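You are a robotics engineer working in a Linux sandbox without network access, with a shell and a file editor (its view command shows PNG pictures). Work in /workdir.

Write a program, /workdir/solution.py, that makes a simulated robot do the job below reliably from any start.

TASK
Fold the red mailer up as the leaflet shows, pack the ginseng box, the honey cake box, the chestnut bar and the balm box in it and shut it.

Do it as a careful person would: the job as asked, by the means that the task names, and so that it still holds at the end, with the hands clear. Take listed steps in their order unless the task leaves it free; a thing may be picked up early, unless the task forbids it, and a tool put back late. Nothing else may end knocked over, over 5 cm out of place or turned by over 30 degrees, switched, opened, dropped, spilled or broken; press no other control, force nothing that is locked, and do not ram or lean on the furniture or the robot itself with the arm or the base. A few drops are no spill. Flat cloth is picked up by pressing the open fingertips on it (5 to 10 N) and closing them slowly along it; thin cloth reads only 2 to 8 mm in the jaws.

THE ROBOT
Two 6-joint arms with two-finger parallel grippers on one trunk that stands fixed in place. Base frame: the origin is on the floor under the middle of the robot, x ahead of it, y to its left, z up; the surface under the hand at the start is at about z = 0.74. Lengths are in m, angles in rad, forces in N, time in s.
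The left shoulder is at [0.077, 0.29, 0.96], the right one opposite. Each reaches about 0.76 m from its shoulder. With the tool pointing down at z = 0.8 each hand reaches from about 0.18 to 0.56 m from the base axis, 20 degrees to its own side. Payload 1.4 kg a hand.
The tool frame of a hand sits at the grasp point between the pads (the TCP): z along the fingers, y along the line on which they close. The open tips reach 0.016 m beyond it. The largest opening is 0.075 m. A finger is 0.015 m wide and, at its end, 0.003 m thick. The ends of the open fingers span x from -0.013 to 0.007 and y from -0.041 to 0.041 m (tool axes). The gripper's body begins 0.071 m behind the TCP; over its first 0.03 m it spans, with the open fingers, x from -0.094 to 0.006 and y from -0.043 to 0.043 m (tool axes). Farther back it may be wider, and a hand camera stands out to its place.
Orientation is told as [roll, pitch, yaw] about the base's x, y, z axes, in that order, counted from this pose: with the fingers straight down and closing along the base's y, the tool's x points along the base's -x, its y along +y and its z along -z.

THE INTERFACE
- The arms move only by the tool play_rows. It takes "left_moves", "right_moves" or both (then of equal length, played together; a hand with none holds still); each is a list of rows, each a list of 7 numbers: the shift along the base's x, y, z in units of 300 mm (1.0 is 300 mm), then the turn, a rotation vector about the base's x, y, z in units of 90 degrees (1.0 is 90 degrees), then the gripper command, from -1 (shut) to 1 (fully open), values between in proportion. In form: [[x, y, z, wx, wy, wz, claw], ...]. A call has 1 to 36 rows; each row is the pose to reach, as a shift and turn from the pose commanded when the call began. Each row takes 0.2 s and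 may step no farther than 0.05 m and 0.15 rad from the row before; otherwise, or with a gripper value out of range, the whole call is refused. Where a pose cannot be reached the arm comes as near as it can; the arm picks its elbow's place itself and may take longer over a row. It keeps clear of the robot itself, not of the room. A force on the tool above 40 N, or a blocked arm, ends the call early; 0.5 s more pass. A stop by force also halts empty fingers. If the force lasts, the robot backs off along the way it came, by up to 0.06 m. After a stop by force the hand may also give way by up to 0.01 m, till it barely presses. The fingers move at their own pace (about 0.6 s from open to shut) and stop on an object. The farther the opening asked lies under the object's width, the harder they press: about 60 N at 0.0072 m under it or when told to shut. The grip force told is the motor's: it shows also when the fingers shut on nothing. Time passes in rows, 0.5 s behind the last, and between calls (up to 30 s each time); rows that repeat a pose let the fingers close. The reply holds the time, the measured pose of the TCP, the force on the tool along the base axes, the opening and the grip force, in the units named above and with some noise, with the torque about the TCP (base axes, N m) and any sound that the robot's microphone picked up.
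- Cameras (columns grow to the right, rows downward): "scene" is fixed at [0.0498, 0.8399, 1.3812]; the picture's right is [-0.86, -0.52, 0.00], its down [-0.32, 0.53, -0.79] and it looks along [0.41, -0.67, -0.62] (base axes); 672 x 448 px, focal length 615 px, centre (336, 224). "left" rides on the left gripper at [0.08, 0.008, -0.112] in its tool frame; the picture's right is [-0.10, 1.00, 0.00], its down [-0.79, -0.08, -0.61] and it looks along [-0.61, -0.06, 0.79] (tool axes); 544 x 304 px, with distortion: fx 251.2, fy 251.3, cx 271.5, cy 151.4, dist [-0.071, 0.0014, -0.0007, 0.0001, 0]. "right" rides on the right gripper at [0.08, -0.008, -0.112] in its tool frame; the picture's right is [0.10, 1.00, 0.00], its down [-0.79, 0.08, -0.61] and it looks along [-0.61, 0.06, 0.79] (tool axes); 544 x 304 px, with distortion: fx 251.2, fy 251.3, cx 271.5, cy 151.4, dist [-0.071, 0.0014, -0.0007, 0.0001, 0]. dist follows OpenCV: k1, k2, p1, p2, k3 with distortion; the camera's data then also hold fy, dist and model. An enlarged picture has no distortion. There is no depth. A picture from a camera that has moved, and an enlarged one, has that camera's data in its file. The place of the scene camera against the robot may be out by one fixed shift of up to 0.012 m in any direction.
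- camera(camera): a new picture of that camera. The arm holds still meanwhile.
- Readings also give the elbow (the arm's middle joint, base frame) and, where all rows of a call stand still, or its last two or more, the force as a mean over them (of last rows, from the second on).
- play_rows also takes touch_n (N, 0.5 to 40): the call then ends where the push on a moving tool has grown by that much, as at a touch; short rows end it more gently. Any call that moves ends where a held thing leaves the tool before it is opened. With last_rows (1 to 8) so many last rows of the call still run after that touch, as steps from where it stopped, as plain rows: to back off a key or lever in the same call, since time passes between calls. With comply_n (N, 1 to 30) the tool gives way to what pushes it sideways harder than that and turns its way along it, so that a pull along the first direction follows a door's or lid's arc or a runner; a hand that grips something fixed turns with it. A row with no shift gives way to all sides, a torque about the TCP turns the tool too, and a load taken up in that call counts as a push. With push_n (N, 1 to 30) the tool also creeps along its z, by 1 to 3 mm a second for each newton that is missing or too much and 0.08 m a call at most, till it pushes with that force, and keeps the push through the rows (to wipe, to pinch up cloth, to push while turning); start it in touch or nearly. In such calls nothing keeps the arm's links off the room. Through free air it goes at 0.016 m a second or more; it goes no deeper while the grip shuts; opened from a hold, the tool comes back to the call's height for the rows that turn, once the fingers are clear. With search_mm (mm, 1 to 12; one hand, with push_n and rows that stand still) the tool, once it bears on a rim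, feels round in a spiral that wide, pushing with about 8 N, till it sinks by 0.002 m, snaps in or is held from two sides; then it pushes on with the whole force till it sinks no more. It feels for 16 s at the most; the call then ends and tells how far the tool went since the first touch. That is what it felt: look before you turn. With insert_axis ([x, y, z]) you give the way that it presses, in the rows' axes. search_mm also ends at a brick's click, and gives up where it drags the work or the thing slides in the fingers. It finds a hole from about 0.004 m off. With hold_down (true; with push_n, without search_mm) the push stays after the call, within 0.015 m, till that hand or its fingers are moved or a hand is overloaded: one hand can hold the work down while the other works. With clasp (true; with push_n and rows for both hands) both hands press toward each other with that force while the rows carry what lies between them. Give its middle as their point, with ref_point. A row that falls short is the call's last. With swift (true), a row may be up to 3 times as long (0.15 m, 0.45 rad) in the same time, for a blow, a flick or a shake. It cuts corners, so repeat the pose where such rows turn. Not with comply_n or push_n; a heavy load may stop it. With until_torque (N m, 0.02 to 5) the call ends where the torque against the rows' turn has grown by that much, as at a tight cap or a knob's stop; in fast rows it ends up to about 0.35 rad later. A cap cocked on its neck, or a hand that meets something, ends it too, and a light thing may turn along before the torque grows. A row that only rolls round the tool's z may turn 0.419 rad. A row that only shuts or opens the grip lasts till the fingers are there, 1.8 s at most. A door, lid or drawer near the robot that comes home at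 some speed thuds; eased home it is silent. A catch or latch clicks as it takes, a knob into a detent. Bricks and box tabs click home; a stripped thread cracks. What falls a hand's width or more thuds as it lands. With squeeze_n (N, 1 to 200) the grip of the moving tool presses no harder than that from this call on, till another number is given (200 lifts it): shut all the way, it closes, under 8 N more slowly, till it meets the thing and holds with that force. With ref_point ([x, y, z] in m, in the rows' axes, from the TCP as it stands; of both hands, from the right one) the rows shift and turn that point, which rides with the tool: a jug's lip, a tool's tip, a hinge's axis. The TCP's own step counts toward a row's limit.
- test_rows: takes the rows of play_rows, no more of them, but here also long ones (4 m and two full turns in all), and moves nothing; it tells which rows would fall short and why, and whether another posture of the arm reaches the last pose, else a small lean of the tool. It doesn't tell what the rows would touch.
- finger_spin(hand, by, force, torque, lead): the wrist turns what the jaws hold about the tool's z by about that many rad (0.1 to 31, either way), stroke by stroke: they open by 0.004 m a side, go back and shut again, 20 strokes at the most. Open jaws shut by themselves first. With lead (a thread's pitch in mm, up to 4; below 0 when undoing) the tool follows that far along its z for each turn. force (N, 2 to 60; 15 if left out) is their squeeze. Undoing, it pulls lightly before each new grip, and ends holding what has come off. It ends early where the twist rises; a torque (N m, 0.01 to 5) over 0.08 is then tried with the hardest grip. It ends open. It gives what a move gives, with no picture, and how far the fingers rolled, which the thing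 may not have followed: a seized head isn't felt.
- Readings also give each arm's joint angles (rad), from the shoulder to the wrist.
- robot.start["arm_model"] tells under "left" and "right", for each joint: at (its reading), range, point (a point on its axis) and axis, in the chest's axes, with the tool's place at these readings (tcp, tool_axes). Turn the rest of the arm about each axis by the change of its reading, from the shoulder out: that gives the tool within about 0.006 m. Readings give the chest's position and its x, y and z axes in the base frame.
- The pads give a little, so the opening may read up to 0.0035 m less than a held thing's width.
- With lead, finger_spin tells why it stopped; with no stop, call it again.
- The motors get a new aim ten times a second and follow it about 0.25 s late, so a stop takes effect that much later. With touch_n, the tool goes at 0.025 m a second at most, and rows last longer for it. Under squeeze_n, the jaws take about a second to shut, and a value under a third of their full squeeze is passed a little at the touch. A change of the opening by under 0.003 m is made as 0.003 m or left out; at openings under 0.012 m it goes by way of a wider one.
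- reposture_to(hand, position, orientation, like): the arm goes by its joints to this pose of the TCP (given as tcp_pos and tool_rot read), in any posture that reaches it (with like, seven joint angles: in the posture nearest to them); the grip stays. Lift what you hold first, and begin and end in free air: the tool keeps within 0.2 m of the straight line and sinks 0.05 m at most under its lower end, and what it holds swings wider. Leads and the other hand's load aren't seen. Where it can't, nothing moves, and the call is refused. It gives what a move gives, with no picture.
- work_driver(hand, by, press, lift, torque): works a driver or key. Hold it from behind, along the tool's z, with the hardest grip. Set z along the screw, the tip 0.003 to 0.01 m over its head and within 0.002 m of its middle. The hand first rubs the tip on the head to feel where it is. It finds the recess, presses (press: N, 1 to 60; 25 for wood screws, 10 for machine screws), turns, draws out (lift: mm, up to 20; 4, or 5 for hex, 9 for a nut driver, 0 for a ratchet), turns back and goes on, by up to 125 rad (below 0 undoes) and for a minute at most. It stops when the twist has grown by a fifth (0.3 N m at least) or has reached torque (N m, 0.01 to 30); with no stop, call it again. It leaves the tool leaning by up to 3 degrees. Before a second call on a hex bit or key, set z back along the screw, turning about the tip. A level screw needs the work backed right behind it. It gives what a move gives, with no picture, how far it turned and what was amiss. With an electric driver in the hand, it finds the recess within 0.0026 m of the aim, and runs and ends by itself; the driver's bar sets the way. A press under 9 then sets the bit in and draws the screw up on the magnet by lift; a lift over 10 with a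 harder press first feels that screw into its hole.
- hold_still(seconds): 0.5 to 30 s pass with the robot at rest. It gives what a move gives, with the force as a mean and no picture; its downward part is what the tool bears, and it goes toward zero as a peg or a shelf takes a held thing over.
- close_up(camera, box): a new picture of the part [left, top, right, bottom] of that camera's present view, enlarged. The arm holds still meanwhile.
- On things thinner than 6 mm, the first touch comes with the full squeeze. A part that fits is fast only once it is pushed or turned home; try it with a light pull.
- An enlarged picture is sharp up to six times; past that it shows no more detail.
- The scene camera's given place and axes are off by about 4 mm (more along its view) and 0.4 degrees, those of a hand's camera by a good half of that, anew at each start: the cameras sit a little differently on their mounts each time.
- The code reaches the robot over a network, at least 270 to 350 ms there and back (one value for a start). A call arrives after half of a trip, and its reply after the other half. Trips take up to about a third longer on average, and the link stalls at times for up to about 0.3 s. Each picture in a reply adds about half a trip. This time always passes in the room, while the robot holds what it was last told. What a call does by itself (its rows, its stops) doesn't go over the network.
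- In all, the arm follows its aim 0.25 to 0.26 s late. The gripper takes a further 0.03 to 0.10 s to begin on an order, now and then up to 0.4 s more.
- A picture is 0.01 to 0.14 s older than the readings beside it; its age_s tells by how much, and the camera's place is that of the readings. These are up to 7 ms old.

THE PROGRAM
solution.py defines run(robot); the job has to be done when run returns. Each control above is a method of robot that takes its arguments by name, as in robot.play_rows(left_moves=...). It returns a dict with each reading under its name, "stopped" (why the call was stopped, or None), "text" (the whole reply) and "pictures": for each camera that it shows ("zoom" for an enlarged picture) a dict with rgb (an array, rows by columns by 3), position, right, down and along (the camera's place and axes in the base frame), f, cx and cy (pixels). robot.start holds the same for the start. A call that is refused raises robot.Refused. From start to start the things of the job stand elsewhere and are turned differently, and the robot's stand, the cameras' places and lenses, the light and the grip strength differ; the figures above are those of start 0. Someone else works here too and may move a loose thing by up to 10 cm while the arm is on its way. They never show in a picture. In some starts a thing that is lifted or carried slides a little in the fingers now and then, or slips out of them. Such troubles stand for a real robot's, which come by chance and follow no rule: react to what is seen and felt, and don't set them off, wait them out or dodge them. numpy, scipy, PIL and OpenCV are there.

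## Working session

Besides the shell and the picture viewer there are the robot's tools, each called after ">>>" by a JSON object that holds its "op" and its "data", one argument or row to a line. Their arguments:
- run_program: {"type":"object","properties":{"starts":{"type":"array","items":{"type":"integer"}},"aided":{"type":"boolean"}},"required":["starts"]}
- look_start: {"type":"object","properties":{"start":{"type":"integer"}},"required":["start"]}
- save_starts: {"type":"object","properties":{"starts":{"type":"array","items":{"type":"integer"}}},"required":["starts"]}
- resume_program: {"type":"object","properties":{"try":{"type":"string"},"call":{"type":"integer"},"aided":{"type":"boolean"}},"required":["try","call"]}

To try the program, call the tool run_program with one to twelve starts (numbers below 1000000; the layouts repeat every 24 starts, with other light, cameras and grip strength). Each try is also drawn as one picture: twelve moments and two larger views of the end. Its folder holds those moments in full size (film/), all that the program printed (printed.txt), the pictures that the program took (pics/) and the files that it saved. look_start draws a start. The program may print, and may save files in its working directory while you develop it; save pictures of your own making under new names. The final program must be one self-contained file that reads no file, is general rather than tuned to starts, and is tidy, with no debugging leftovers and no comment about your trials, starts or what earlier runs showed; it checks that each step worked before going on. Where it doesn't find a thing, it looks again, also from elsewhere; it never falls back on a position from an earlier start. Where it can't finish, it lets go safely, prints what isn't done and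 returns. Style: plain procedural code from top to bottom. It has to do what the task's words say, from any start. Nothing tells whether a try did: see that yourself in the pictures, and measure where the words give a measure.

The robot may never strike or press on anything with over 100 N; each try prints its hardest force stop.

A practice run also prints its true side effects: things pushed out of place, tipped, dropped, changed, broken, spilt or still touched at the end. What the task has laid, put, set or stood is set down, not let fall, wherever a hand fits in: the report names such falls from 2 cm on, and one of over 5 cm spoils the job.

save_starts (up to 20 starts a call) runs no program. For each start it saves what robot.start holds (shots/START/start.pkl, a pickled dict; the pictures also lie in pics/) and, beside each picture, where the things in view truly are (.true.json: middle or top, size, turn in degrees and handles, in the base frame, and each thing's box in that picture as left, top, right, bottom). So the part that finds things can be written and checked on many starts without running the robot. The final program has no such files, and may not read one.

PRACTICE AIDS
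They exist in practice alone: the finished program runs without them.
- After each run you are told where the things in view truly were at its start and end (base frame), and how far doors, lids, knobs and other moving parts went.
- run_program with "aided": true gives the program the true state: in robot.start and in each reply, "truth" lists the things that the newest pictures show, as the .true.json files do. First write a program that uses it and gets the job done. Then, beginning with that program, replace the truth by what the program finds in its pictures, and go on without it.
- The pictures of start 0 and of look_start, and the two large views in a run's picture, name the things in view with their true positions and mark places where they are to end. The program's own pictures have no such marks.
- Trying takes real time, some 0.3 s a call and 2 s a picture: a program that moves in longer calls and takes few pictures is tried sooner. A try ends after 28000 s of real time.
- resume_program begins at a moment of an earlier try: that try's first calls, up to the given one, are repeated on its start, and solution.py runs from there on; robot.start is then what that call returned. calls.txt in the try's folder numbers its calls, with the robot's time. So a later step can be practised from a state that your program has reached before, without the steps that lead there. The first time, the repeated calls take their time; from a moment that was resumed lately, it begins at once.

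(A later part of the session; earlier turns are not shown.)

>>> {"op": "run_program", "data": {
  "starts": [0,2,4,6,7,9,11,13,17,18,21,22],
  "aided": true
}}

```text
start 0: the program ran to its end; ended at 97 s after 49 calls; force stops 0; side effects: none; picture: runs/055_start0/film.png
truly, at the start (base frame, m): red mailer middle [0.444, -0.078, 0.741], turned 23.0 degrees; ginseng box middle [0.359, 0.316, 0.749], turned -20.0 degrees; red mailer inside top [0.442, -0.074, 0.743], turned 23.0 degrees; honey cake box middle [0.338, 0.445, 0.749], turned 140.0 degrees; chestnut bar middle [0.307, -0.317, 0.748], turned 8.0 degrees; balm box middle [0.469, -0.316, 0.749], turned 74.0 degrees; red mailer left front ear middle [0.358, -0.22, 0.741], turned to -0.0 degrees (shut 90.0, open 0.0); red mailer left outer wall middle [0.315, -0.133, 0.741], turned to 0.0 degrees (shut 90.0, open 0.0); red mailer left wall top middle [0.283, -0.147, 0.741], turned to 0.0 degrees (shut 90.0, open 0.0); red mailer left inner wall middle [0.251, -0.161, 0.741], turned to 0.0 degrees (shut 90.0, open 0.0); red mailer tuck flap middle [0.331, 0.186, 0.741], turned to -0.0 degrees (shut 90.0, open 0.0); red mailer lid middle [0.367, 0.101, 0.741], turned to 0.0 degrees (shut 90.0, open 0.0); red mailer left lid wing middle [0.256, 0.055, 0.741], turned to 0.0 degrees (shut 90.0, open 0.0); red mailer front wall middle [0.482, -0.168, 0.741], turned to 0.0 degrees (shut 90.0, open 0.0); red mailer left back ear middle [0.282, -0.042, 0.741], turned to 0.0 degrees (shut 90.0, open 0.0); red mailer back wall middle [0.405, 0.012, 0.741], turned to -0.0 degrees (shut 90.0, open 0.0)
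truly, at the end (base frame, m): red mailer middle [0.444, -0.078, 0.741], turned 23.0 degrees; ginseng box middle [0.359, 0.316, 0.749], turned -20.0 degrees; red mailer inside top [0.442, -0.074, 0.743], turned 23.0 degrees; honey cake box middle [0.338, 0.445, 0.749], turned 140.0 degrees; chestnut bar middle [0.238, -0.389, 0.748], turned 11.0 degrees; balm box middle [0.469, -0.316, 0.749], turned 74.0 degrees; red mailer left front ear middle [0.358, -0.22, 0.741], turned to -0.0 degrees (shut 90.0, open 0.0); red mailer tuck flap middle [0.331, 0.186, 0.741], turned to -0.0 degrees (shut 90.0, open 0.0); red mailer left inner wall middle [0.251, -0.161, 0.741], turned to 0.0 degrees (shut 90.0, open 0.0); red mailer left wall top middle [0.283, -0.147, 0.741], turned to 0.0 degrees (shut 90.0, open 0.0); green lead middle [0.347, -0.575, 0.743]; red mailer left outer wall middle [0.315, -0.133, 0.741], turned to 0.0 degrees (shut 90.0, open 0.0); mailer leaflet middle [0.601, 0.39, 0.873], turned -88.0 degrees; green plug middle [0.453, -0.549, 0.746], turned -90.0 degrees; red mailer front wall middle [0.482, -0.168, 0.741], turned to 0.0 degrees (shut 90.0, open 0.0); red mailer lid middle [0.367, 0.101, 0.741], turned to 0.0 degrees (shut 90.0, open 0.0)
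truly, parts that move: red mailer left front ear turns from 90 (shut) to 0 (open) degrees: -0 at the start, -0 to -0 on the way, -0 at the end; red mailer left outer wall turns from 90 (shut) to 0 (open) degrees: 0 at the start, 0 to 0 on the way, 0 at the end; red mailer left wall top turns from 90 (shut) to 0 (open) degrees: 0 at the start, 0 to 0 on the way, 0 at the end; red mailer left inner wall turns from 90 (shut) to 0 (open) degrees: 0 at the start, 0 to 0 on the way, 0 at the end; red mailer tuck flap turns from 90 (shut) to 0 (open) degrees: -0 at the start, -0 to -0 on the way, -0 at the end; red mailer lid turns from 90 (shut) to 0 (open) degrees: 0 at the start, 0 to 0 on the way, 0 at the end; red mailer left lid wing turns from 90 (shut) to 0 (open) degrees: 0 at the start, 0 to 0 on the way, 0 at the end; red mailer front wall turns from 90 (shut) to 0 (open) degrees: 0 at the start, 0 to 0 on the way, 0 at the end

start 2: the program ran to its end; ended at 742 s after 337 calls; force stops 0; side effects: none; picture: runs/055_start2/film.png
truly, at the start (base frame, m): red mailer middle [0.298, -0.003, 0.741], turned -77.0 degrees; ginseng box middle [0.423, 0.474, 0.749], turned 144.0 degrees; red mailer inside top [0.302, -0.003, 0.743], turned -77.0 degrees; honey cake box middle [0.345, 0.336, 0.749], turned 105.0 degrees; chestnut bar middle [0.325, -0.359, 0.748], turned 124.0 degrees; balm box middle [0.556, -0.227, 0.749], turned -12.0 degrees; red mailer left outer wall middle [0.266, 0.133, 0.741], turned to 0.0 degrees (shut 90.0, open 0.0); red mailer left wall top middle [0.258, 0.167, 0.741], turned to 0.0 degrees (shut 90.0, open 0.0); red mailer right front ear middle [0.234, -0.157, 0.741], turned to -0.0 degrees (shut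 90.0, open 0.0); red mailer left front ear middle [0.173, 0.106, 0.741], turned to -0.0 degrees (shut 90.0, open 0.0); red mailer left inner wall middle [0.25, 0.2, 0.741], turned to 0.0 degrees (shut 90.0, open 0.0); red mailer right outer wall middle [0.33, -0.14, 0.741], turned to 0.0 degrees (shut 90.0, open 0.0); red mailer front wall middle [0.203, -0.026, 0.741], turned to 0.0 degrees (shut 90.0, open 0.0); red mailer right wall top middle [0.338, -0.174, 0.741], turned to 0.0 degrees (shut 90.0, open 0.0); red mailer left back ear middle [0.361, 0.15, 0.741], turned to 0.0 degrees (shut 90.0, open 0.0); red mailer right inner wall middle [0.345, -0.207, 0.741], turned to 0.0 degrees (shut 90.0, open 0.0)
truly, at the end (base frame, m): red mailer middle [0.366, 0.011, 0.741], turned -88.0 degrees; ginseng box middle [0.423, 0.474, 0.749], turned 144.0 degrees; red mailer inside top [0.37, 0.011, 0.743], turned -88.0 degrees; honey cake box middle [0.345, 0.336, 0.749], turned 105.0 degrees; chestnut bar middle [0.325, -0.359, 0.748], turned 124.0 degrees; balm box middle [0.557, -0.345, 0.749], turned -12.0 degrees; red mailer left lid wing middle [0.429, 0.134, 0.871], turned to 1.3 degrees (shut 90.0, open 0.0); red mailer right wall top middle [0.371, -0.136, 0.794], turned to 56.1 degrees (shut 90.0, open 0.0); red mailer left wall top middle [0.362, 0.116, 0.805], turned to 90.3 degrees (shut 90.0, open 0.0); red mailer right lid wing middle [0.437, -0.107, 0.871], turned to 0.5 degrees (shut 90.0, open 0.0); red mailer right inner wall middle [0.37, -0.106, 0.806], turned to 55.4 degrees (shut 90.0, open 0.0); red mailer left outer wall middle [0.362, 0.119, 0.773], turned to 89.6 degrees (shut 90.0, open 0.0); red mailer left inner wall middle [0.362,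 0.112, 0.773], turned to 89.0 degrees (shut 90.0, open 0.0); red mailer right outer wall middle [0.37, -0.117, 0.766], turned to 50.6 degrees (shut 90.0, open 0.0); red mailer left back ear middle [0.399, 0.117, 0.772], turned to 89.6 degrees (shut 90.0, open 0.0); red mailer right front ear middle [0.333, -0.095, 0.771], turned to 89.3 degrees (shut 90.0, open 0.0)
truly, parts that move: red mailer left outer wall turns from 90 (shut) to 0 (open) degrees: 0 at the start, -0.1 to 90.4 on the way, 89.6 at the end; red mailer left wall top turns from 90 (shut) to 0 (open) degrees: 0 at the start, 0 to 99.5 on the way, 90.3 at the end; red mailer right front ear turns from 90 (shut) to 0 (open) degrees: -0 at the start, -4.6 to 91.1 on the way, 89.3 at the end; red mailer left front ear turns from 90 (shut) to 0 (open) degrees: -0 at the start, -4.6 to 152.8 on the way, 89.6 at the end; red mailer left inner wall turns from 90 (shut) to 0 (open) degrees: 0 at the start, 0 to 109.6 on the way, 89 at the end; red mailer right outer wall turns from 90 (shut) to 0 (open) degrees: 0 at the start, 0 to 90.4 on the way, 50.6 at the end; red mailer front wall turns from 90 (shut) to 0 (open) degrees: 0 at the start, 0 to 137 on the way, 90.8 at the end; red mailer right wall top turns from 90 (shut) to 0 (open) degrees: 0 at the start, 0 to 56.1 on the way, 56.1 at the end

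start 4: the program ran to its end; ended at 671 s after 299 calls; force stops 1, the hardest at 40 N; side effects: none; picture: runs/055_start4/film.png
truly, at the start (base frame, m): red mailer middle [0.437, 0.072, 0.741], turned -101.0 degrees; ginseng box middle [0.336, 0.356, 0.749], turned 108.0 degrees; red mailer inside top [0.441, 0.071, 0.743], turned -101.0 degrees; honey cake box middle [0.514, 0.486, 0.749], turned -152.0 degrees; chestnut bar middle [0.524, -0.254, 0.748], turned -3.0 degrees; balm box middle [0.578, -0.348, 0.749], turned 5.0 degrees; red mailer right front ear middle [0.317, -0.043, 0.741], turned to -0.0 degrees (shut 90.0, open 0.0); red mailer right wall top middle [0.405, -0.1, 0.741], turned to 0.0 degrees (shut 90.0, open 0.0); red mailer right inner wall middle [0.398, -0.134, 0.741], turned to 0.0 degrees (shut 90.0, open 0.0); red mailer right outer wall middle [0.411, -0.066, 0.741], turned to 0.0 degrees (shut 90.0, open 0.0); red mailer right back ear middle [0.507, -0.079, 0.741], turned to 0.0 degrees (shut 90.0, open 0.0); red mailer front wall middle [0.341, 0.09, 0.741], turned to 0.0 degrees (shut 90.0, open 0.0); red mailer left front ear middle [0.367, 0.222, 0.741], turned to -0.0 degrees (shut 90.0, open 0.0); red mailer left outer wall middle [0.463, 0.209, 0.741], turned to 0.0 degrees (shut 90.0, open 0.0); red mailer left wall top middle [0.469, 0.244, 0.741], turned to 0.0 degrees (shut 90.0, open 0.0); red mailer back wall middle [0.533, 0.054, 0.741], turned to -0.0 degrees (shut 90.0, open 0.0)
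truly, at the end (base frame, m): red mailer middle [0.382, -0.012, 0.741], turned -88.0 degrees; ginseng box middle [0.336, 0.356, 0.749], turned 108.0 degrees; red mailer inside top [0.386, -0.012, 0.743], turned -88.0 degrees; honey cake box middle [0.514, 0.486, 0.749], turned -152.0 degrees; chestnut bar middle [0.448, -0.337, 0.748], turned -4.0 degrees; balm box middle [0.578, -0.348, 0.749], turned 5.0 degrees; red mailer right inner wall middle [0.389, -0.202, 0.8], turned to 1.1 degrees (shut 90.0, open 0.0); red mailer right wall top middle [0.388, -0.175, 0.779], turned to 1.0 degrees (shut 90.0, open 0.0); red mailer left wall top middle [0.378, 0.136, 0.794], turned to 41.9 degrees (shut 90.0, open 0.0); red mailer left inner wall middle [0.379, 0.107, 0.81], turned to 64.0 degrees (shut 90.0, open 0.0); red mailer right lid wing middle [0.478, -0.129, 0.869], turned to 1.1 degrees (shut 90.0, open 0.0); red mailer right front ear middle [0.338, -0.119, 0.78], turned to 89.1 degrees (shut 90.0, open 0.0); red mailer left lid wing middle [0.471, 0.112, 0.868], turned to -1.0 degrees (shut 90.0, open 0.0); red mailer right outer wall middle [0.387, -0.146, 0.759], turned to 34.6 degrees (shut 90.0, open 0.0); red mailer left outer wall middle [0.378, 0.116, 0.766], turned to 51.3 degrees (shut 90.0, open 0.0); red mailer left front ear middle [0.331, 0.092, 0.78], turned to 88.8 degrees (shut 90.0, open 0.0)
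truly, parts that move: red mailer right front ear turns from 90 (shut) to 0 (open) degrees: -0 at the start, -0 to 150.4 on the way, 89.1 at the end; red mailer right wall top turns from 90 (shut) to 0 (open) degrees: 0 at the start, 0 to 6.9 on the way, 1 at the end; red mailer right inner wall turns from 90 (shut) to 0 (open) degrees: 0 at the start, 0 to 6.1 on the way, 1.1 at the end; red mailer right outer wall turns from 90 (shut) to 0 (open) degrees: 0 at the start, 0 to 79.7 on the way, 34.6 at the end; red mailer right back ear turns from 90 (shut) to 0 (open) degrees: 0 at the start, -6.3 to 151.6 on the way, 89.4 at the end; red mailer front wall turns from 90 (shut) to 0 (open) degrees: 0 at the start, 0 to 121 on the way, 71.7 at the end; red mailer left front ear turns from 90 (shut) to 0 (open) degrees: -0 at the start, -1.5 to 149.2 on the way, 88.8 at the end; red mailer left outer wall turns from 90 (shut) to 0 (open) degrees: 0 at the start, -0.2 to 90.4 on the way, 51.3 at the end

start 6: the program ran to its end; ended at 627 s after 279 calls; force stops 0; side effects: none; picture: runs/055_start6/film.png
truly, at the start (base frame, m): red mailer middle [0.454, -0.11, 0.741], turned -108.0 degrees; ginseng box middle [0.532, 0.359, 0.749], turned -130.0 degrees; red mailer inside top [0.458, -0.111, 0.743], turned -108.0 degrees; honey cake box middle [0.616, 0.18, 0.749], turned 103.0 degrees; chestnut bar middle [0.49, -0.419, 0.748], turned 160.0 degrees; balm box middle [0.649, -0.443, 0.749], turned 120.0 degrees; red mailer right front ear middle [0.321, -0.208, 0.741], turned to -0.0 degrees (shut 90.0, open 0.0); red mailer front wall middle [0.361, -0.08, 0.741], turned to 0.0 degrees (shut 90.0, open 0.0); red mailer right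 outer wall middle [0.411, -0.243, 0.741], turned to 0.0 degrees (shut 90.0, open 0.0); red mailer right wall top middle [0.401, -0.276, 0.741], turned to 0.0 degrees (shut 90.0, open 0.0); red mailer right inner wall middle [0.39, -0.309, 0.741], turned to 0.0 degrees (shut 90.0, open 0.0); red mailer left front ear middle [0.404, 0.048, 0.741], turned to -0.0 degrees (shut 90.0, open 0.0); red mailer right back ear middle [0.505, -0.268, 0.741], turned to 0.0 degrees (shut 90.0, open 0.0); red mailer back wall middle [0.548, -0.14, 0.741], turned to -0.0 degrees (shut 90.0, open 0.0); red mailer left outer wall middle [0.497, 0.023, 0.741], turned to 0.0 degrees (shut 90.0, open 0.0); red mailer left wall top middle [0.508, 0.057, 0.741], turned to 0.0 degrees (shut 90.0, open 0.0)
truly, at the end (base frame, m): red mailer middle [0.412, -0.008, 0.741], turned -89.0 degrees; ginseng box middle [0.532, 0.359, 0.749], turned -130.0 degrees; red mailer inside top [0.416, -0.008, 0.743], turned -89.0 degrees; honey cake box middle [0.591, 0.175, 0.749], turned 110.0 degrees; chestnut bar middle [0.49, -0.419, 0.748], turned 160.0 degrees; balm box middle [0.649, -0.443, 0.749], turned 120.0 degrees; red mailer right inner wall middle [0.414, -0.196, 0.803], turned to 1.1 degrees (shut 90.0, open 0.0); red mailer right wall top middle [0.414, -0.169, 0.781], turned to 1.1 degrees (shut 90.0, open 0.0); red mailer right lid wing middle [0.486, -0.128, 0.871], turned to -0.1 degrees (shut 90.0, open 0.0); red mailer right outer wall middle [0.413, -0.142, 0.761], turned to 36.9 degrees (shut 90.0, open 0.0); red mailer right front ear middle [0.376, -0.113, 0.772], turned to 90.4 degrees (shut 90.0, open 0.0); red mailer left lid wing middle [0.483, 0.114, 0.871], turned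 to 1.4 degrees (shut 90.0, open 0.0); red mailer left wall top middle [0.41, 0.097, 0.806], turned to 69.5 degrees (shut 90.0, open 0.0); red mailer right back ear middle [0.451, -0.112, 0.773], turned to 90.9 degrees (shut 90.0, open 0.0); red mailer left outer wall middle [0.41, 0.1, 0.773], turned to 89.9 degrees (shut 90.0, open 0.0); red mailer left inner wall middle [0.41, 0.093, 0.776], turned to 109.0 degrees (shut 90.0, open 0.0)
truly, parts that move: red mailer right front ear turns from 90 (shut) to 0 (open) degrees: -0 at the start, -8.5 to 152.3 on the way, 90.4 at the end; red mailer front wall turns from 90 (shut) to 0 (open) degrees: 0 at the start, 0 to 139 on the way, 89.2 at the end; red mailer right outer wall turns from 90 (shut) to 0 (open) degrees: 0 at the start, 0 to 82.3 on the way, 36.9 at the end; red mailer right wall top turns from 90 (shut) to 0 (open) degrees: 0 at the start, 0 to 6.6 on the way, 1.1 at the end; red mailer right inner wall turns from 90 (shut) to 0 (open) degrees: 0 at the start, 0 to 5.7 on the way, 1.1 at the end; red mailer left front ear turns from 90 (shut) to 0 (open) degrees: -0 at the start, -8.5 to 90 on the way, 89.6 at the end; red mailer right back ear turns from 90 (shut) to 0 (open) degrees: 0 at the start, -27.8 to 153.3 on the way, 90.9 at the end; red mailer back wall turns from 90 (shut) to 0 (open) degrees: -0 at the start, -0 to 88.5 on the way, 88.4 at the end

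start 7: the program ran to its end; ended at 126 s after 64 calls; force stops 0; side effects: none; picture: runs/055_start7/film.png
truly, at the start (base frame, m): red mailer middle [0.368, 0.07, 0.741], turned -109.0 degrees; ginseng box middle [0.333, 0.462, 0.749], turned 101.0 degrees; red mailer inside top [0.372, 0.068, 0.743], turned -109.0 degrees; honey cake box middle [0.482, 0.386, 0.749], turned -125.0 degrees; chestnut bar middle [0.478, -0.203, 0.748], turned -138.0 degrees; balm box middle [0.652, -0.196, 0.749], turned -88.0 degrees; red mailer left front ear middle [0.32, 0.229, 0.741], turned to -0.0 degrees (shut 90.0, open 0.0); red mailer left outer wall middle [0.414, 0.202, 0.741], turned to 0.0 degrees (shut 90.0, open 0.0); red mailer left wall top middle [0.425, 0.235, 0.741], turned to 0.0 degrees (shut 90.0, open 0.0); red mailer right front ear middle [0.233, -0.027, 0.741], turned to -0.0 degrees (shut 90.0, open 0.0); red mailer left inner wall middle [0.436, 0.268, 0.741], turned to 0.0 degrees (shut 90.0, open 0.0); red mailer front wall middle [0.276, 0.101, 0.741], turned to 0.0 degrees (shut 90.0, open 0.0); red mailer right outer wall middle [0.323, -0.063, 0.741], turned to 0.0 degrees (shut 90.0, open 0.0); red mailer right wall top middle [0.312, -0.096, 0.741], turned to 0.0 degrees (shut 90.0, open 0.0); red mailer right inner wall middle [0.301, -0.128, 0.741], turned to 0.0 degrees (shut 90.0, open 0.0); red mailer left back ear middle [0.503, 0.166, 0.741], turned to 0.0 degrees (shut 90.0, open 0.0)
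truly, at the end (base frame, m): red mailer middle [0.368, 0.07, 0.741], turned -109.0 degrees; ginseng box middle [0.333, 0.462, 0.749], turned 101.0 degrees; red mailer inside top [0.372, 0.068, 0.743], turned -109.0 degrees; honey cake box middle [0.482, 0.386, 0.749], turned -125.0 degrees; chestnut bar middle [0.451, -0.35, 0.748], turned -138.0 degrees; balm box middle [0.713, -0.215, 0.749], turned -98.0 degrees; red mailer left front ear middle [0.32, 0.229, 0.741], turned to -0.0 degrees (shut 90.0, open 0.0); red mailer left inner wall middle [0.436, 0.268, 0.741], turned to 0.0 degrees (shut 90.0, open 0.0); red mailer left wall top middle [0.425, 0.235, 0.741], turned to 0.0 degrees (shut 90.0, open 0.0); green lead middle [0.397, -0.525, 0.743]; red mailer right inner wall middle [0.301, -0.128, 0.741], turned to 0.0 degrees (shut 90.0, open 0.0); red mailer left outer wall middle [0.414, 0.202, 0.741], turned to 0.0 degrees (shut 90.0, open 0.0); red mailer right wall top middle [0.312, -0.096, 0.741], turned to 0.0 degrees (shut 90.0, open 0.0); red lead middle [0.292, -0.617, 0.743]; red plug middle [0.398, -0.591, 0.746], turned -90.0 degrees; green plug middle [0.503, -0.499, 0.746], turned -90.0 degrees
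truly, parts that move: red mailer left front ear turns from 90 (shut) to 0 (open) degrees: -0 at the start, -0 to -0 on the way, -0 at the end; red mailer left outer wall turns from 90 (shut) to 0 (open) degrees: 0 at the start, 0 to 0 on the way, 0 at the end; red mailer left wall top turns from 90 (shut) to 0 (open) degrees: 0 at the start, 0 to 0 on the way, 0 at the end; red mailer right front ear turns from 90 (shut) to 0 (open) degrees: -0 at the start, -0 to -0 on the way, -0 at the end; red mailer left inner wall turns from 90 (shut) to 0 (open) degrees: 0 at the start, 0 to 0 on the way, 0 at the end; red mailer front wall turns from 90 (shut) to 0 (open) degrees: 0 at the start, 0 to 0 on the way, 0 at the end; red mailer right outer wall turns from 90 (shut) to 0 (open) degrees: 0 at the start, 0 to 0 on the way, 0 at the end; red mailer right wall top turns from 90 (shut) to 0 (open) degrees: 0 at the start, 0 to 0 on the way, 0 at the end

start 9: the program ran to its end; ended at 640 s after 289 calls; force stops 0; side effects: none; picture: runs/055_start9/film.png
truly, at the start (base frame, m): red mailer middle [0.415, -0.005, 0.741], turned -101.0 degrees; ginseng box middle [0.297, 0.29, 0.749], turned 129.0 degrees; red mailer inside top [0.419, -0.006, 0.743], turned -101.0 degrees; honey cake box middle [0.5, 0.316, 0.749], turned 163.0 degrees; chestnut bar middle [0.397, -0.38, 0.748], turned -159.0 degrees; balm box middle [0.519, -0.28, 0.749], turned -86.0 degrees; red mailer left front ear middle [0.345, 0.145, 0.741], turned to -0.0 degrees (shut 90.0, open 0.0); red mailer left wall top middle [0.448, 0.166, 0.741], turned to 0.0 degrees (shut 90.0, open 0.0); red mailer left outer wall middle [0.441, 0.132, 0.741], turned to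 0.0 degrees (shut 90.0, open 0.0); red mailer left inner wall middle [0.454, 0.2, 0.741], turned to 0.0 degrees (shut 90.0, open 0.0); red mailer right front ear middle [0.295, -0.12, 0.741], turned to -0.0 degrees (shut 90.0, open 0.0); red mailer right wall top middle [0.382, -0.177, 0.741], turned to 0.0 degrees (shut 90.0, open 0.0); red mailer right outer wall middle [0.389, -0.143, 0.741], turned to 0.0 degrees (shut 90.0, open 0.0); red mailer right inner wall middle [0.376, -0.211, 0.741], turned to 0.0 degrees (shut 90.0, open 0.0); red mailer front wall middle [0.319, 0.013, 0.741], turned to 0.0 degrees (shut 90.0, open 0.0); red mailer left back ear middle [0.535, 0.109, 0.741], turned to 0.0 degrees (shut 90.0, open 0.0)
truly, at the end (base frame, m): red mailer middle [0.366, 0.0, 0.741], turned -87.0 degrees; ginseng box middle [0.307, 0.355, 0.749], turned 128.0 degrees; red mailer inside top [0.37, 0.0, 0.743], turned -87.0 degrees; honey cake box middle [0.5, 0.316, 0.749], turned 163.0 degrees; chestnut bar middle [0.397, -0.38, 0.748], turned -159.0 degrees; balm box middle [0.52, -0.366, 0.749], turned -86.0 degrees; red mailer right inner wall middle [0.375, -0.19, 0.8], turned to 1.1 degrees (shut 90.0, open 0.0); red mailer right wall top middle [0.374, -0.163, 0.779], turned to 1.1 degrees (shut 90.0, open 0.0); red mailer left inner wall middle [0.359, 0.131, 0.819], turned to 67.1 degrees (shut 90.0, open 0.0); red mailer left wall top middle [0.358, 0.15, 0.793], turned to 13.5 degrees (shut 90.0, open 0.0); red mailer right lid wing middle [0.458, -0.116, 0.87], turned to 1.0 degrees (shut 90.0, open 0.0); red mailer left lid wing middle [0.45, 0.125, 0.869], turned to -10.1 degrees (shut 90.0, open 0.0); red mailer right outer wall middle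 [0.372, -0.134, 0.759], turned to 34.6 degrees (shut 90.0, open 0.0); red mailer right front ear middle [0.33, -0.107, 0.776], turned to 89.8 degrees (shut 90.0, open 0.0); red mailer left outer wall middle [0.359, 0.129, 0.766], turned to 50.1 degrees (shut 90.0, open 0.0); red mailer left front ear middle [0.319, 0.103, 0.776], turned to 89.5 degrees (shut 90.0, open 0.0)
truly, parts that move: red mailer left front ear turns from 90 (shut) to 0 (open) degrees: -0 at the start, -5.5 to 150.7 on the way, 89.5 at the end; red mailer left wall top turns from 90 (shut) to 0 (open) degrees: 0 at the start, 0 to 28 on the way, 13.5 at the end; red mailer left outer wall turns from 90 (shut) to 0 (open) degrees: 0 at the start, -0.1 to 91 on the way, 50.1 at the end; red mailer left inner wall turns from 90 (shut) to 0 (open) degrees: 0 at the start, 0 to 118 on the way, 67.1 at the end; red mailer right front ear turns from 90 (shut) to 0 (open) degrees: -0 at the start, -5.5 to 151.4 on the way, 89.8 at the end; red mailer right wall top turns from 90 (shut) to 0 (open) degrees: 0 at the start, 0 to 6.9 on the way, 1.1 at the end; red mailer right outer wall turns from 90 (shut) to 0 (open) degrees: 0 at the start, 0 to 78.3 on the way, 34.6 at the end; red mailer right inner wall turns from 90 (shut) to 0 (open) degrees: 0 at the start, 0 to 6.1 on the way, 1.1 at the end

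start 11: the program ran to its end; ended at 741 s after 336 calls; force stops 0; side effects: none; picture: runs/055_start11/film.png
truly, at the start (base frame, m): red mailer middle [0.357, 0.045, 0.741], turned -99.0 degrees; ginseng box middle [0.255, 0.469, 0.749], turned -37.0 degrees; red mailer inside top [0.361, 0.044, 0.743], turned -99.0 degrees; honey cake box middle [0.356, 0.359, 0.749], turned 47.0 degrees; chestnut bar middle [0.302, -0.294, 0.748], turned 62.0 degrees; balm box middle [0.413, -0.261, 0.749], turned 11.0 degrees; red mailer right front ear middle [0.239, -0.072, 0.741], turned to -0.0 degrees (shut 90.0, open 0.0); red mailer right outer wall middle [0.334, -0.093, 0.741], turned to 0.0 degrees (shut 90.0, open 0.0); red mailer left front ear middle [0.284, 0.194, 0.741], turned to -0.0 degrees (shut 90.0, open 0.0); red mailer right wall top middle [0.328, -0.128, 0.741], turned to 0.0 degrees (shut 90.0, open 0.0); red mailer left wall top middle [0.386, 0.217, 0.741], turned to 0.0 degrees (shut 90.0, open 0.0); red mailer left inner wall middle [0.391, 0.251, 0.741], turned to 0.0 degrees (shut 90.0, open 0.0); red mailer left outer wall middle [0.38, 0.183, 0.741], turned to 0.0 degrees (shut 90.0, open 0.0); red mailer right inner wall middle [0.323, -0.161, 0.741], turned to 0.0 degrees (shut 90.0, open 0.0); red mailer front wall middle [0.26, 0.061, 0.741], turned to 0.0 degrees (shut 90.0, open 0.0); red mailer right back ear middle [0.43, -0.104, 0.741], turned to 0.0 degrees (shut 90.0, open 0.0)
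truly, at the end (base frame, m): red mailer middle [0.374, -0.009, 0.741], turned -90.0 degrees; ginseng box middle [0.255, 0.469, 0.749], turned -37.0 degrees; red mailer inside top [0.378, -0.009, 0.743], turned -90.0 degrees; honey cake box middle [0.356, 0.359, 0.749], turned 47.0 degrees; chestnut bar middle [0.283, -0.366, 0.748], turned 62.0 degrees; balm box middle [0.416, -0.331, 0.749], turned 11.0 degrees; red mailer right wall top middle [0.374, -0.155, 0.794], turned to 53.7 degrees (shut 90.0, open 0.0); red mailer right lid wing middle [0.439, -0.129, 0.871], turned to 1.3 degrees (shut 90.0, open 0.0); red mailer right inner wall middle [0.374, -0.124, 0.804], turned to 62.9 degrees (shut 90.0, open 0.0); red mailer left lid wing middle [0.441, 0.112, 0.871], turned to -6.1 degrees (shut 90.0, open 0.0); red mailer right outer wall middle [0.374, -0.137, 0.766], turned to 51.7 degrees (shut 90.0, open 0.0); green lead middle [0.347, -0.575, 0.743]; red mailer right front ear middle [0.338, -0.114, 0.772], turned to 89.1 degrees (shut 90.0, open 0.0); red mailer left wall top middle [0.374, 0.097, 0.804], turned to 90.5 degrees (shut 90.0, open 0.0); green plug middle [0.453, -0.549, 0.746], turned -90.0 degrees; red mailer left outer wall middle [0.374, 0.1, 0.773], turned to 89.6 degrees (shut 90.0, open 0.0)
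truly, parts that move: red mailer right front ear turns from 90 (shut) to 0 (open) degrees: -0 at the start, -5.9 to 153.9 on the way, 89.1 at the end; red mailer right outer wall turns from 90 (shut) to 0 (open) degrees: 0 at the start, 0 to 90.4 on the way, 51.7 at the end; red mailer left front ear turns from 90 (shut) to 0 (open) degrees: -0 at the start, -5.9 to 153.6 on the way, 89.6 at the end; red mailer right wall top turns from 90 (shut) to 0 (open) degrees: 0 at the start, 0 to 99.3 on the way, 53.7 at the end; red mailer left wall top turns from 90 (shut) to 0 (open) degrees: 0 at the start, -0.3 to 99.3 on the way, 90.5 at the end; red mailer left inner wall turns from 90 (shut) to 0 (open) degrees: 0 at the start, 0 to 110.5 on the way, 88.9 at the end; red mailer left outer wall turns from 90 (shut) to 0 (open) degrees: 0 at the start, -0.2 to 90.4 on the way, 89.6 at the end; red mailer right inner wall turns from 90 (shut) to 0 (open) degrees: 0 at the start, 0 to 111.3 on the way, 62.9 at the end

start 13: the program ran to its end; ended at 616 s after 276 calls; force stops 0; side effects: none; picture: runs/055_start13/film.png
truly, at the start (base frame, m): red mailer middle [0.409, -0.024, 0.741], turned -96.0 degrees; ginseng box middle [0.357, 0.38, 0.749], turned 17.0 degrees; red mailer inside top [0.412, -0.024, 0.743], turned -96.0 degrees; honey cake box middle [0.482, 0.359, 0.749], turned -44.0 degrees; chestnut bar middle [0.397, -0.418, 0.748], turned -82.0 degrees; balm box middle [0.484, -0.366, 0.749], turned -136.0 degrees; red mailer left front ear middle [0.326, 0.12, 0.741], turned to -0.0 degrees (shut 90.0, open 0.0); red mailer left outer wall middle [0.423, 0.115, 0.741], turned to 0.0 degrees (shut 90.0, open 0.0);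 red mailer front wall middle [0.311, -0.014, 0.741], turned to 0.0 degrees (shut 90.0, open 0.0); red mailer left wall top middle [0.426, 0.15, 0.741], turned to 0.0 degrees (shut 90.0, open 0.0); red mailer right front ear middle [0.299, -0.148, 0.741], turned to -0.0 degrees (shut 90.0, open 0.0); red mailer left inner wall middle [0.43, 0.184, 0.741], turned to 0.0 degrees (shut 90.0, open 0.0); red mailer right outer wall middle [0.394, -0.163, 0.741], turned to 0.0 degrees (shut 90.0, open 0.0); red mailer right wall top middle [0.391, -0.198, 0.741], turned to 0.0 degrees (shut 90.0, open 0.0); red mailer right inner wall middle [0.387, -0.232, 0.741], turned to 0.0 degrees (shut 90.0, open 0.0); red mailer left back ear middle [0.518, 0.1, 0.741], turned to 0.0 degrees (shut 90.0, open 0.0)
truly, at the end (base frame, m): red mailer middle [0.37, -0.011, 0.741], turned -88.0 degrees; ginseng box middle [0.357, 0.38, 0.749], turned 17.0 degrees; red mailer inside top [0.374, -0.011, 0.743], turned -88.0 degrees; honey cake box middle [0.482, 0.359, 0.749], turned -44.0 degrees; chestnut bar middle [0.397, -0.418, 0.748], turned -82.0 degrees; balm box middle [0.484, -0.366, 0.749], turned -136.0 degrees; red mailer right inner wall middle [0.375, -0.201, 0.801], turned to 1.1 degrees (shut 90.0, open 0.0); red mailer right wall top middle [0.374, -0.174, 0.78], turned to 1.1 degrees (shut 90.0, open 0.0); red mailer left wall top middle [0.366, 0.135, 0.794], turned to 52.3 degrees (shut 90.0, open 0.0); red mailer right lid wing middle [0.452, -0.13, 0.87], turned to 1.0 degrees (shut 90.0, open 0.0); red mailer left lid wing middle [0.445, 0.112, 0.87], turned to 1.4 degrees (shut 90.0, open 0.0); red mailer left inner wall middle [0.367, 0.105, 0.805], turned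 to 61.9 degrees (shut 90.0, open 0.0); red mailer right outer wall middle [0.374, -0.145, 0.76], turned to 35.1 degrees (shut 90.0, open 0.0); red mailer right front ear middle [0.332, -0.117, 0.775], turned to 90.8 degrees (shut 90.0, open 0.0); red mailer left outer wall middle [0.366, 0.117, 0.766], turned to 51.5 degrees (shut 90.0, open 0.0); red mailer left front ear middle [0.326, 0.093, 0.775], turned to 89.5 degrees (shut 90.0, open 0.0)
truly, parts that move: red mailer left front ear turns from 90 (shut) to 0 (open) degrees: -0 at the start, -5.5 to 151 on the way, 89.5 at the end; red mailer left outer wall turns from 90 (shut) to 0 (open) degrees: 0 at the start, -0.1 to 90.4 on the way, 51.5 at the end; red mailer front wall turns from 90 (shut) to 0 (open) degrees: 0 at the start, 0 to 137.5 on the way, 82.3 at the end; red mailer left wall top turns from 90 (shut) to 0 (open) degrees: 0 at the start, -0.1 to 98.8 on the way, 52.3 at the end; red mailer right front ear turns from 90 (shut) to 0 (open) degrees: -0 at the start, -5.5 to 153.1 on the way, 90.8 at the end; red mailer left inner wall turns from 90 (shut) to 0 (open) degrees: 0 at the start, 0 to 110.7 on the way, 61.9 at the end; red mailer right outer wall turns from 90 (shut) to 0 (open) degrees: 0 at the start, 0 to 79.4 on the way, 35.1 at the end; red mailer right wall top turns from 90 (shut) to 0 (open) degrees: 0 at the start, 0 to 6.8 on the way, 1.1 at the end

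start 17: the program ran to its end; ended at 701 s after 311 calls; force stops 0; side effects: none; picture: runs/055_start17/film.png
truly, at the start (base frame, m): red mailer middle [0.433, 0.107, 0.741], turned -122.0 degrees; ginseng box middle [0.366, 0.396, 0.749], turned 25.0 degrees; red mailer inside top [0.436, 0.105, 0.743], turned -122.0 degrees; honey cake box middle [0.534, 0.432, 0.749], turned -94.0 degrees; chestnut bar middle [0.434, -0.227, 0.748], turned 101.0 degrees; balm box middle [0.629, -0.208, 0.749], turned -19.0 degrees; red mailer right inner wall middle [0.321, -0.07, 0.742], turned to 0.0 degrees (shut 90.0, open 0.0); red mailer right wall top middle [0.34, -0.041, 0.742], turned to 0.0 degrees (shut 90.0, open 0.0); red mailer right outer wall middle [0.358, -0.011, 0.742], turned to 0.0 degrees (shut 90.0, open 0.0); red mailer right back ear middle [0.443, -0.058, 0.741], turned to 0.0 degrees (shut 90.0, open 0.0); red mailer right front ear middle [0.279, 0.045, 0.742], turned to 0.0 degrees (shut 90.0, open 0.0); red mailer front wall middle [0.35, 0.159, 0.742], turned to 0.0 degrees (shut 90.0, open 0.0); red mailer left front ear middle [0.423, 0.273, 0.741], turned to -0.0 degrees (shut 90.0, open 0.0); red mailer right lid wing middle [0.535, -0.099, 0.742], turned to 0.0 degrees (shut 90.0, open 0.0); red mailer left outer wall middle [0.508, 0.226, 0.741], turned to 0.0 degrees (shut 90.0, open 0.0); red mailer back wall middle [0.516, 0.055, 0.741], turned to 0.0 degrees (shut 90.0, open 0.0)
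truly, at the end (base frame, m): red mailer middle [0.368, -0.007, 0.741], turned -87.0 degrees; ginseng box middle [0.366, 0.396, 0.749], turned 25.0 degrees; red mailer inside top [0.372, -0.007, 0.743], turned -87.0 degrees; honey cake box middle [0.534, 0.432, 0.749], turned -94.0 degrees; chestnut bar middle [0.429, -0.356, 0.748], turned 100.0 degrees; balm box middle [0.63, -0.259, 0.749], turned -20.0 degrees; red mailer right inner wall middle [0.377, -0.196, 0.801], turned to 1.2 degrees (shut 90.0, open 0.0); red mailer left inner wall middle [0.36, 0.131, 0.826], turned to 47.4 degrees (shut 90.0, open 0.0); red mailer right wall top middle [0.376, -0.169, 0.78], turned to 1.1 degrees (shut 90.0, open 0.0); red mailer left wall top middle [0.36, 0.142, 0.794], turned to 13.7 degrees (shut 90.0, open 0.0); red mailer right lid wing middle [0.475, -0.122, 0.866], turned to 1.0 degrees (shut 90.0, open 0.0); red mailer right outer wall middle [0.375, -0.141, 0.76], turned to 35.6 degrees (shut 90.0, open 0.0); red mailer right front ear middle [0.332, -0.114, 0.776], turned to 91.0 degrees (shut 90.0, open 0.0); red mailer left lid wing middle [0.467, 0.118, 0.865], turned to -10.6 degrees (shut 90.0, open 0.0); red mailer left outer wall middle [0.361, 0.121, 0.766], turned to 51.6 degrees (shut 90.0, open 0.0); green lead middle [0.447, -0.525, 0.743]
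truly, parts that move: red mailer right inner wall turns from 90 (shut) to 0 (open) degrees: 0 at the start, 0 to 6 on the way, 1.2 at the end; red mailer right wall top turns from 90 (shut) to 0 (open) degrees: 0 at the start, -0.1 to 6.8 on the way, 1.1 at the end; red mailer right outer wall turns from 90 (shut) to 0 (open) degrees: 0 at the start, 0 to 80.3 on the way, 35.6 at the end; red mailer right back ear turns from 90 (shut) to 0 (open) degrees: 0 at the start, -8.5 to 149.2 on the way, 88.2 at the end; red mailer right front ear turns from 90 (shut) to 0 (open) degrees: 0 at the start, -5.2 to 153.2 on the way, 91 at the end; red mailer front wall turns from 90 (shut) to 0 (open) degrees: 0 at the start, 0 to 137.3 on the way, 82.1 at the end; red mailer left front ear turns from 90 (shut) to 0 (open) degrees: -0 at the start, -5.2 to 152 on the way, 90.5 at the end; red mailer right lid wing turns from 90 (shut) to 0 (open) degrees: 0 at the start, -0.1 to 5.5 on the way, 1 at the end

start 18: the program ran to its end; ended at 820 s after 370 calls; force stops 0; side effects: none; picture: runs/055_start18/film.png
truly, at the start (base frame, m): red mailer middle [0.317, -0.143, 0.741], turned -85.0 degrees; ginseng box middle [0.324, 0.3, 0.749], turned 167.0 degrees; red mailer inside top [0.321, -0.142, 0.743], turned -85.0 degrees; honey cake box middle [0.441, 0.139, 0.749], turned 179.0 degrees; chestnut bar middle [0.555, -0.375, 0.748], turned -54.0 degrees; balm box middle [0.381, -0.444, 0.749], turned 13.0 degrees; red mailer right outer wall middle [0.329, -0.282, 0.741], turned to 0.0 degrees (shut 90.0, open 0.0); red mailer right front ear middle [0.232, -0.285, 0.741], turned to -0.0 degrees (shut 90.0, open 0.0); red mailer right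 wall top middle [0.331, -0.317, 0.741], turned to 0.0 degrees (shut 90.0, open 0.0); red mailer right inner wall middle [0.334, -0.351, 0.741], turned to 0.0 degrees (shut 90.0, open 0.0); red mailer right back ear middle [0.425, -0.269, 0.741], turned to 0.0 degrees (shut 90.0, open 0.0); red mailer front wall middle [0.22, -0.151, 0.741], turned to 0.0 degrees (shut 90.0, open 0.0); red mailer back wall middle [0.415, -0.135, 0.741], turned to -0.0 degrees (shut 90.0, open 0.0); red mailer right lid wing middle [0.522, -0.247, 0.741], turned to 0.0 degrees (shut 90.0, open 0.0); red mailer left front ear middle [0.209, -0.016, 0.741], turned to -0.0 degrees (shut 90.0, open 0.0); red mailer lid middle [0.511, -0.127, 0.741], turned to -0.0 degrees (shut 90.0, open 0.0)
truly, at the end (base frame, m): red mailer middle [0.374, -0.009, 0.741], turned -87.0 degrees; ginseng box middle [0.344, 0.322, 0.749], turned 167.0 degrees; red mailer inside top [0.378, -0.009, 0.743], turned -87.0 degrees; honey cake box middle [0.439, 0.382, 0.749], turned 165.0 degrees; chestnut bar middle [0.557, -0.38, 0.748], turned -9.0 degrees; balm box middle [0.381, -0.444, 0.749], turned 13.0 degrees; red mailer right inner wall middle [0.383, -0.199, 0.801], turned to 1.1 degrees (shut 90.0, open 0.0); red mailer right wall top middle [0.381, -0.172, 0.78], turned to 1.1 degrees (shut 90.0, open 0.0); red mailer left lid wing middle [0.446, 0.115, 0.871], turned to 1.4 degrees (shut 90.0, open 0.0); red mailer right lid wing middle [0.457, -0.126, 0.871], turned to 0.5 degrees (shut 90.0, open 0.0); red mailer right outer wall middle [0.38, -0.143, 0.76], turned to 35.2 degrees (shut 90.0, open 0.0); red mailer left wall top middle [0.369, 0.096, 0.806], turned to 70.0 degrees (shut 90.0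, open 0.0); red mailer right front ear middle [0.342, -0.116, 0.772], turned to 90.1 degrees (shut 90.0, open 0.0); red mailer left outer wall middle [0.369, 0.099, 0.773], turned to 89.6 degrees (shut 90.0, open 0.0); red mailer left inner wall middle [0.37, 0.09, 0.776], turned to 105.5 degrees (shut 90.0, open 0.0); red mailer right back ear middle [0.418, -0.112, 0.774], turned to 91.6 degrees (shut 90.0, open 0.0)
truly, parts that move: red mailer right outer wall turns from 90 (shut) to 0 (open) degrees: 0 at the start, 0 to 79.6 on the way, 35.2 at the end; red mailer right front ear turns from 90 (shut) to 0 (open) degrees: -0 at the start, -5.9 to 151.9 on the way, 90.1 at the end; red mailer right wall top turns from 90 (shut) to 0 (open) degrees: 0 at the start, -0.1 to 7.1 on the way, 1.1 at the end; red mailer right inner wall turns from 90 (shut) to 0 (open) degrees: 0 at the start, 0 to 6.3 on the way, 1.1 at the end; red mailer right back ear turns from 90 (shut) to 0 (open) degrees: 0 at the start, -23.7 to 154.6 on the way, 91.6 at the end; red mailer front wall turns from 90 (shut) to 0 (open) degrees: 0 at the start, 0 to 137.7 on the way, 90.3 at the end; red mailer back wall turns from 90 (shut) to 0 (open) degrees: -0 at the start, -0 to 86.7 on the way, 85.1 at the end; red mailer right lid wing turns from 90 (shut) to 0 (open) degrees: 0 at the start, 0 to 3.2 on the way, 0.5 at the end

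start 21: the program ran to its end; ended at 389 s after 166 calls; force stops 0; side effects: none; picture: runs/055_start21/film.png
truly, at the start (base frame, m): red mailer middle [0.476, -0.199, 0.741], turned -114.0 degrees; ginseng box middle [0.427, 0.235, 0.749], turned 92.0 degrees; red mailer inside top [0.48, -0.201, 0.743], turned -114.0 degrees; honey cake box middle [0.43, 0.117, 0.749], turned 77.0 degrees; chestnut bar middle [0.3, -0.512, 0.748], turned -127.0 degrees; balm box middle [0.609, -0.532, 0.749], turned -45.0 degrees; red mailer right inner wall middle [0.39, -0.39, 0.741], turned to 0.0 degrees (shut 90.0, open 0.0); red mailer right wall top middle [0.404, -0.358, 0.741], turned to 0.0 degrees (shut 90.0, open 0.0); red mailer right front ear middle [0.332, -0.282, 0.741], turned to -0.0 degrees (shut 90.0, open 0.0); red mailer right outer wall middle [0.418, -0.327, 0.741], turned to 0.0 degrees (shut 90.0, open 0.0); red mailer left front ear middle [0.444, -0.036, 0.741], turned to -0.0 degrees (shut 90.0, open 0.0); red mailer right back ear middle [0.509, -0.362, 0.741], turned to 0.0 degrees (shut 90.0, open 0.0); red mailer front wall middle [0.387, -0.159, 0.741], turned to 0.0 degrees (shut 90.0, open 0.0); red mailer back wall middle [0.566, -0.24, 0.741], turned to -0.0 degrees (shut 90.0, open 0.0); red mailer left outer wall middle [0.534, -0.072, 0.741], turned to 0.0 degrees (shut 90.0, open 0.0); red mailer right lid wing middle [0.605, -0.39, 0.741], turned to 0.0 degrees (shut 90.0, open 0.0)
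truly, at the end (base frame, m): red mailer middle [0.328, -0.014, 0.742], turned -132.0 degrees; ginseng box middle [0.429, 0.305, 0.749], turned 92.0 degrees; red mailer inside top [0.331, -0.017, 0.743], turned -132.0 degrees; honey cake box middle [0.513, 0.306, 0.749], turned 92.0 degrees; chestnut bar middle [0.3, -0.512, 0.748], turned -127.0 degrees; balm box middle [0.609, -0.532, 0.749], turned -45.0 degrees; red mailer right lid wing middle [0.377, -0.219, 0.815], turned to 1.1 degrees (shut 90.0, open 0.0); red mailer right back ear middle [0.306, -0.176, 0.759], turned to 0.1 degrees (shut 90.0, open 0.0); red mailer tuck flap middle [0.513, -0.179, 0.867], turned to 0.0 degrees (shut 90.0, open 0.0); red mailer left front ear middle [0.361, 0.137, 0.77], turned to -1.5 degrees (shut 90.0, open 0.0); red mailer lid middle [0.456, -0.129, 0.814], turned to 0.2 degrees (shut 90.0, open 0.0); red mailer right inner wall middle [0.189, -0.17, 0.742], turned to 0.0 degrees (shut 90.0, open 0.0); red mailer right wall top middle [0.212, -0.145, 0.742], turned to 0.0 degrees (shut 90.0, open 0.0); red mailer right outer wall middle [0.235, -0.119, 0.742], turned to 0.0 degrees (shut 90.0, open 0.0); red mailer left inner wall middle [0.467, 0.142, 0.743], turned to 0.9 degrees (shut 90.0, open 0.0); red mailer back wall middle [0.397, -0.076, 0.759], turned to 34.4 degrees (shut 90.0, open 0.0)
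truly, parts that move: red mailer right inner wall turns from 90 (shut) to 0 (open) degrees: 0 at the start, 0 to 0 on the way, 0 at the end; red mailer right wall top turns from 90 (shut) to 0 (open) degrees: 0 at the start, 0 to 0 on the way, 0 at the end; red mailer right front ear turns from 90 (shut) to 0 (open) degrees: -0 at the start, -0.6 to 0.1 on the way, -0.6 at the end; red mailer right outer wall turns from 90 (shut) to 0 (open) degrees: 0 at the start, -0.1 to 1.4 on the way, 0 at the end; red mailer left front ear turns from 90 (shut) to 0 (open) degrees: -0 at the start, -4.3 to 0.1 on the way, -1.5 at the end; red mailer right back ear turns from 90 (shut) to 0 (open) degrees: 0 at the start, 0 to 0.1 on the way, 0.1 at the end; red mailer front wall turns from 90 (shut) to 0 (open) degrees: 0 at the start, 0 to 134.5 on the way, 73.4 at the end; red mailer back wall turns from 90 (shut) to 0 (open) degrees: -0 at the start, -0 to 81.2 on the way, 34.4 at the end

start 22: the program ran to its end; ended at 1066 s after 477 calls; force stops 0; side effects: none; picture: runs/055_start22/film.png
truly, at the start (base frame, m): red mailer middle [0.392, -0.242, 0.741], turned -74.0 degrees; ginseng box middle [0.293, 0.123, 0.749], turned 70.0 degrees; red mailer inside top [0.396, -0.241, 0.743], turned -74.0 degrees; honey cake box middle [0.411, 0.07, 0.749], turned 15.0 degrees; chestnut bar middle [0.255, -0.498, 0.748], turned -170.0 degrees; balm box middle [0.465, -0.553, 0.749], turned -112.0 degrees; red mailer left inner wall middle [0.334, -0.041, 0.741], turned to 0.0 degrees (shut 90.0, open 0.0); red mailer left wall top middle [0.343, -0.074, 0.741], turned to 0.0 degrees (shut 90.0, open 0.0); red mailer left front ear middle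 [0.262, -0.139, 0.741], turned to -0.0 degrees (shut 90.0, open 0.0); red mailer left outer wall middle [0.353, -0.107, 0.741], turned to 0.0 degrees (shut 90.0, open 0.0); red mailer left back ear middle [0.448, -0.086, 0.741], turned to 0.0 degrees (shut 90.0, open 0.0); red mailer front wall middle [0.298, -0.269, 0.741], turned to 0.0 degrees (shut 90.0, open 0.0); red mailer right front ear middle [0.336, -0.398, 0.741], turned to -0.0 degrees (shut 90.0, open 0.0); red mailer right outer wall middle [0.43, -0.377, 0.741], turned to 0.0 degrees (shut 90.0, open 0.0); red mailer left lid wing middle [0.547, -0.072, 0.741], turned to 0.0 degrees (shut 90.0, open 0.0); red mailer right wall top middle [0.44, -0.41, 0.741], turned to 0.0 degrees (shut 90.0, open 0.0)
truly, at the end (base frame, m): red mailer middle [0.4, 0.043, 0.741], turned -74.0 degrees; ginseng box middle [0.384, 0.104, 0.752], turned 16.0 degrees; red mailer inside top [0.404, 0.044, 0.743], turned -74.0 degrees; honey cake box middle [0.399, 0.049, 0.752], turned 15.0 degrees; chestnut bar middle [0.413, -0.048, 0.76], turned 16.0 degrees; balm box middle [0.397, -0.024, 0.752], turned 18.0 degrees; red mailer left lid wing middle [0.432, 0.178, 0.871], turned to 1.2 degrees (shut 90.0, open 0.0); red mailer left wall top middle [0.37, 0.144, 0.805], turned to 89.1 degrees (shut 90.0, open 0.0); red mailer left outer wall middle [0.37, 0.147, 0.773], turned to 89.6 degrees (shut 90.0, open 0.0); red mailer left inner wall middle [0.372, 0.141, 0.774], turned to 90.2 degrees (shut 90.0, open 0.0); red mailer tuck flap middle [0.468, 0.063, 0.962], turned to -0.0 degrees (shut 90.0, open 0.0); red mailer lid middle [0.466, 0.063, 0.869], turned to -0.2 degrees (shut 90.0, open 0.0); mailer leaflet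 middle [0.622, 0.28, 0.873], turned -94.0 degrees; red mailer right wall top middle [0.43, -0.058, 0.804], turned to 94.9 degrees (shut 90.0, open 0.0); red mailer right lid wing middle [0.472, -0.039, 0.872], turned to 84.3 degrees (shut 90.0, open 0.0); red mailer right outer wall middle [0.43, -0.061, 0.773], turned to 89.6 degrees (shut 90.0, open 0.0)
truly, parts that move: red mailer left inner wall turns from 90 (shut) to 0 (open) degrees: 0 at the start, -0.1 to 105.6 on the way, 90.2 at the end; red mailer left wall top turns from 90 (shut) to 0 (open) degrees: 0 at the start, -0.1 to 99.2 on the way, 89.1 at the end; red mailer left front ear turns from 90 (shut) to 0 (open) degrees: -0 at the start, -1.8 to 90 on the way, 89.6 at the end; red mailer left outer wall turns from 90 (shut) to 0 (open) degrees: 0 at the start, -0.1 to 90.4 on the way, 89.6 at the end; red mailer left back ear turns from 90 (shut) to 0 (open) degrees: 0 at the start, -17.7 to 148.5 on the way, 89.6 at the end; red mailer front wall turns from 90 (shut) to 0 (open) degrees: 0 at the start, 0 to 135.2 on the way, 89.3 at the end; red mailer right front ear turns from 90 (shut) to 0 (open) degrees: -0 at the start, -1.8 to 153.1 on the way, 89.6 at the end; red mailer right outer wall turns from 90 (shut) to 0 (open) degrees: 0 at the start, 0 to 90.5 on the way, 89.6 at the end
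```

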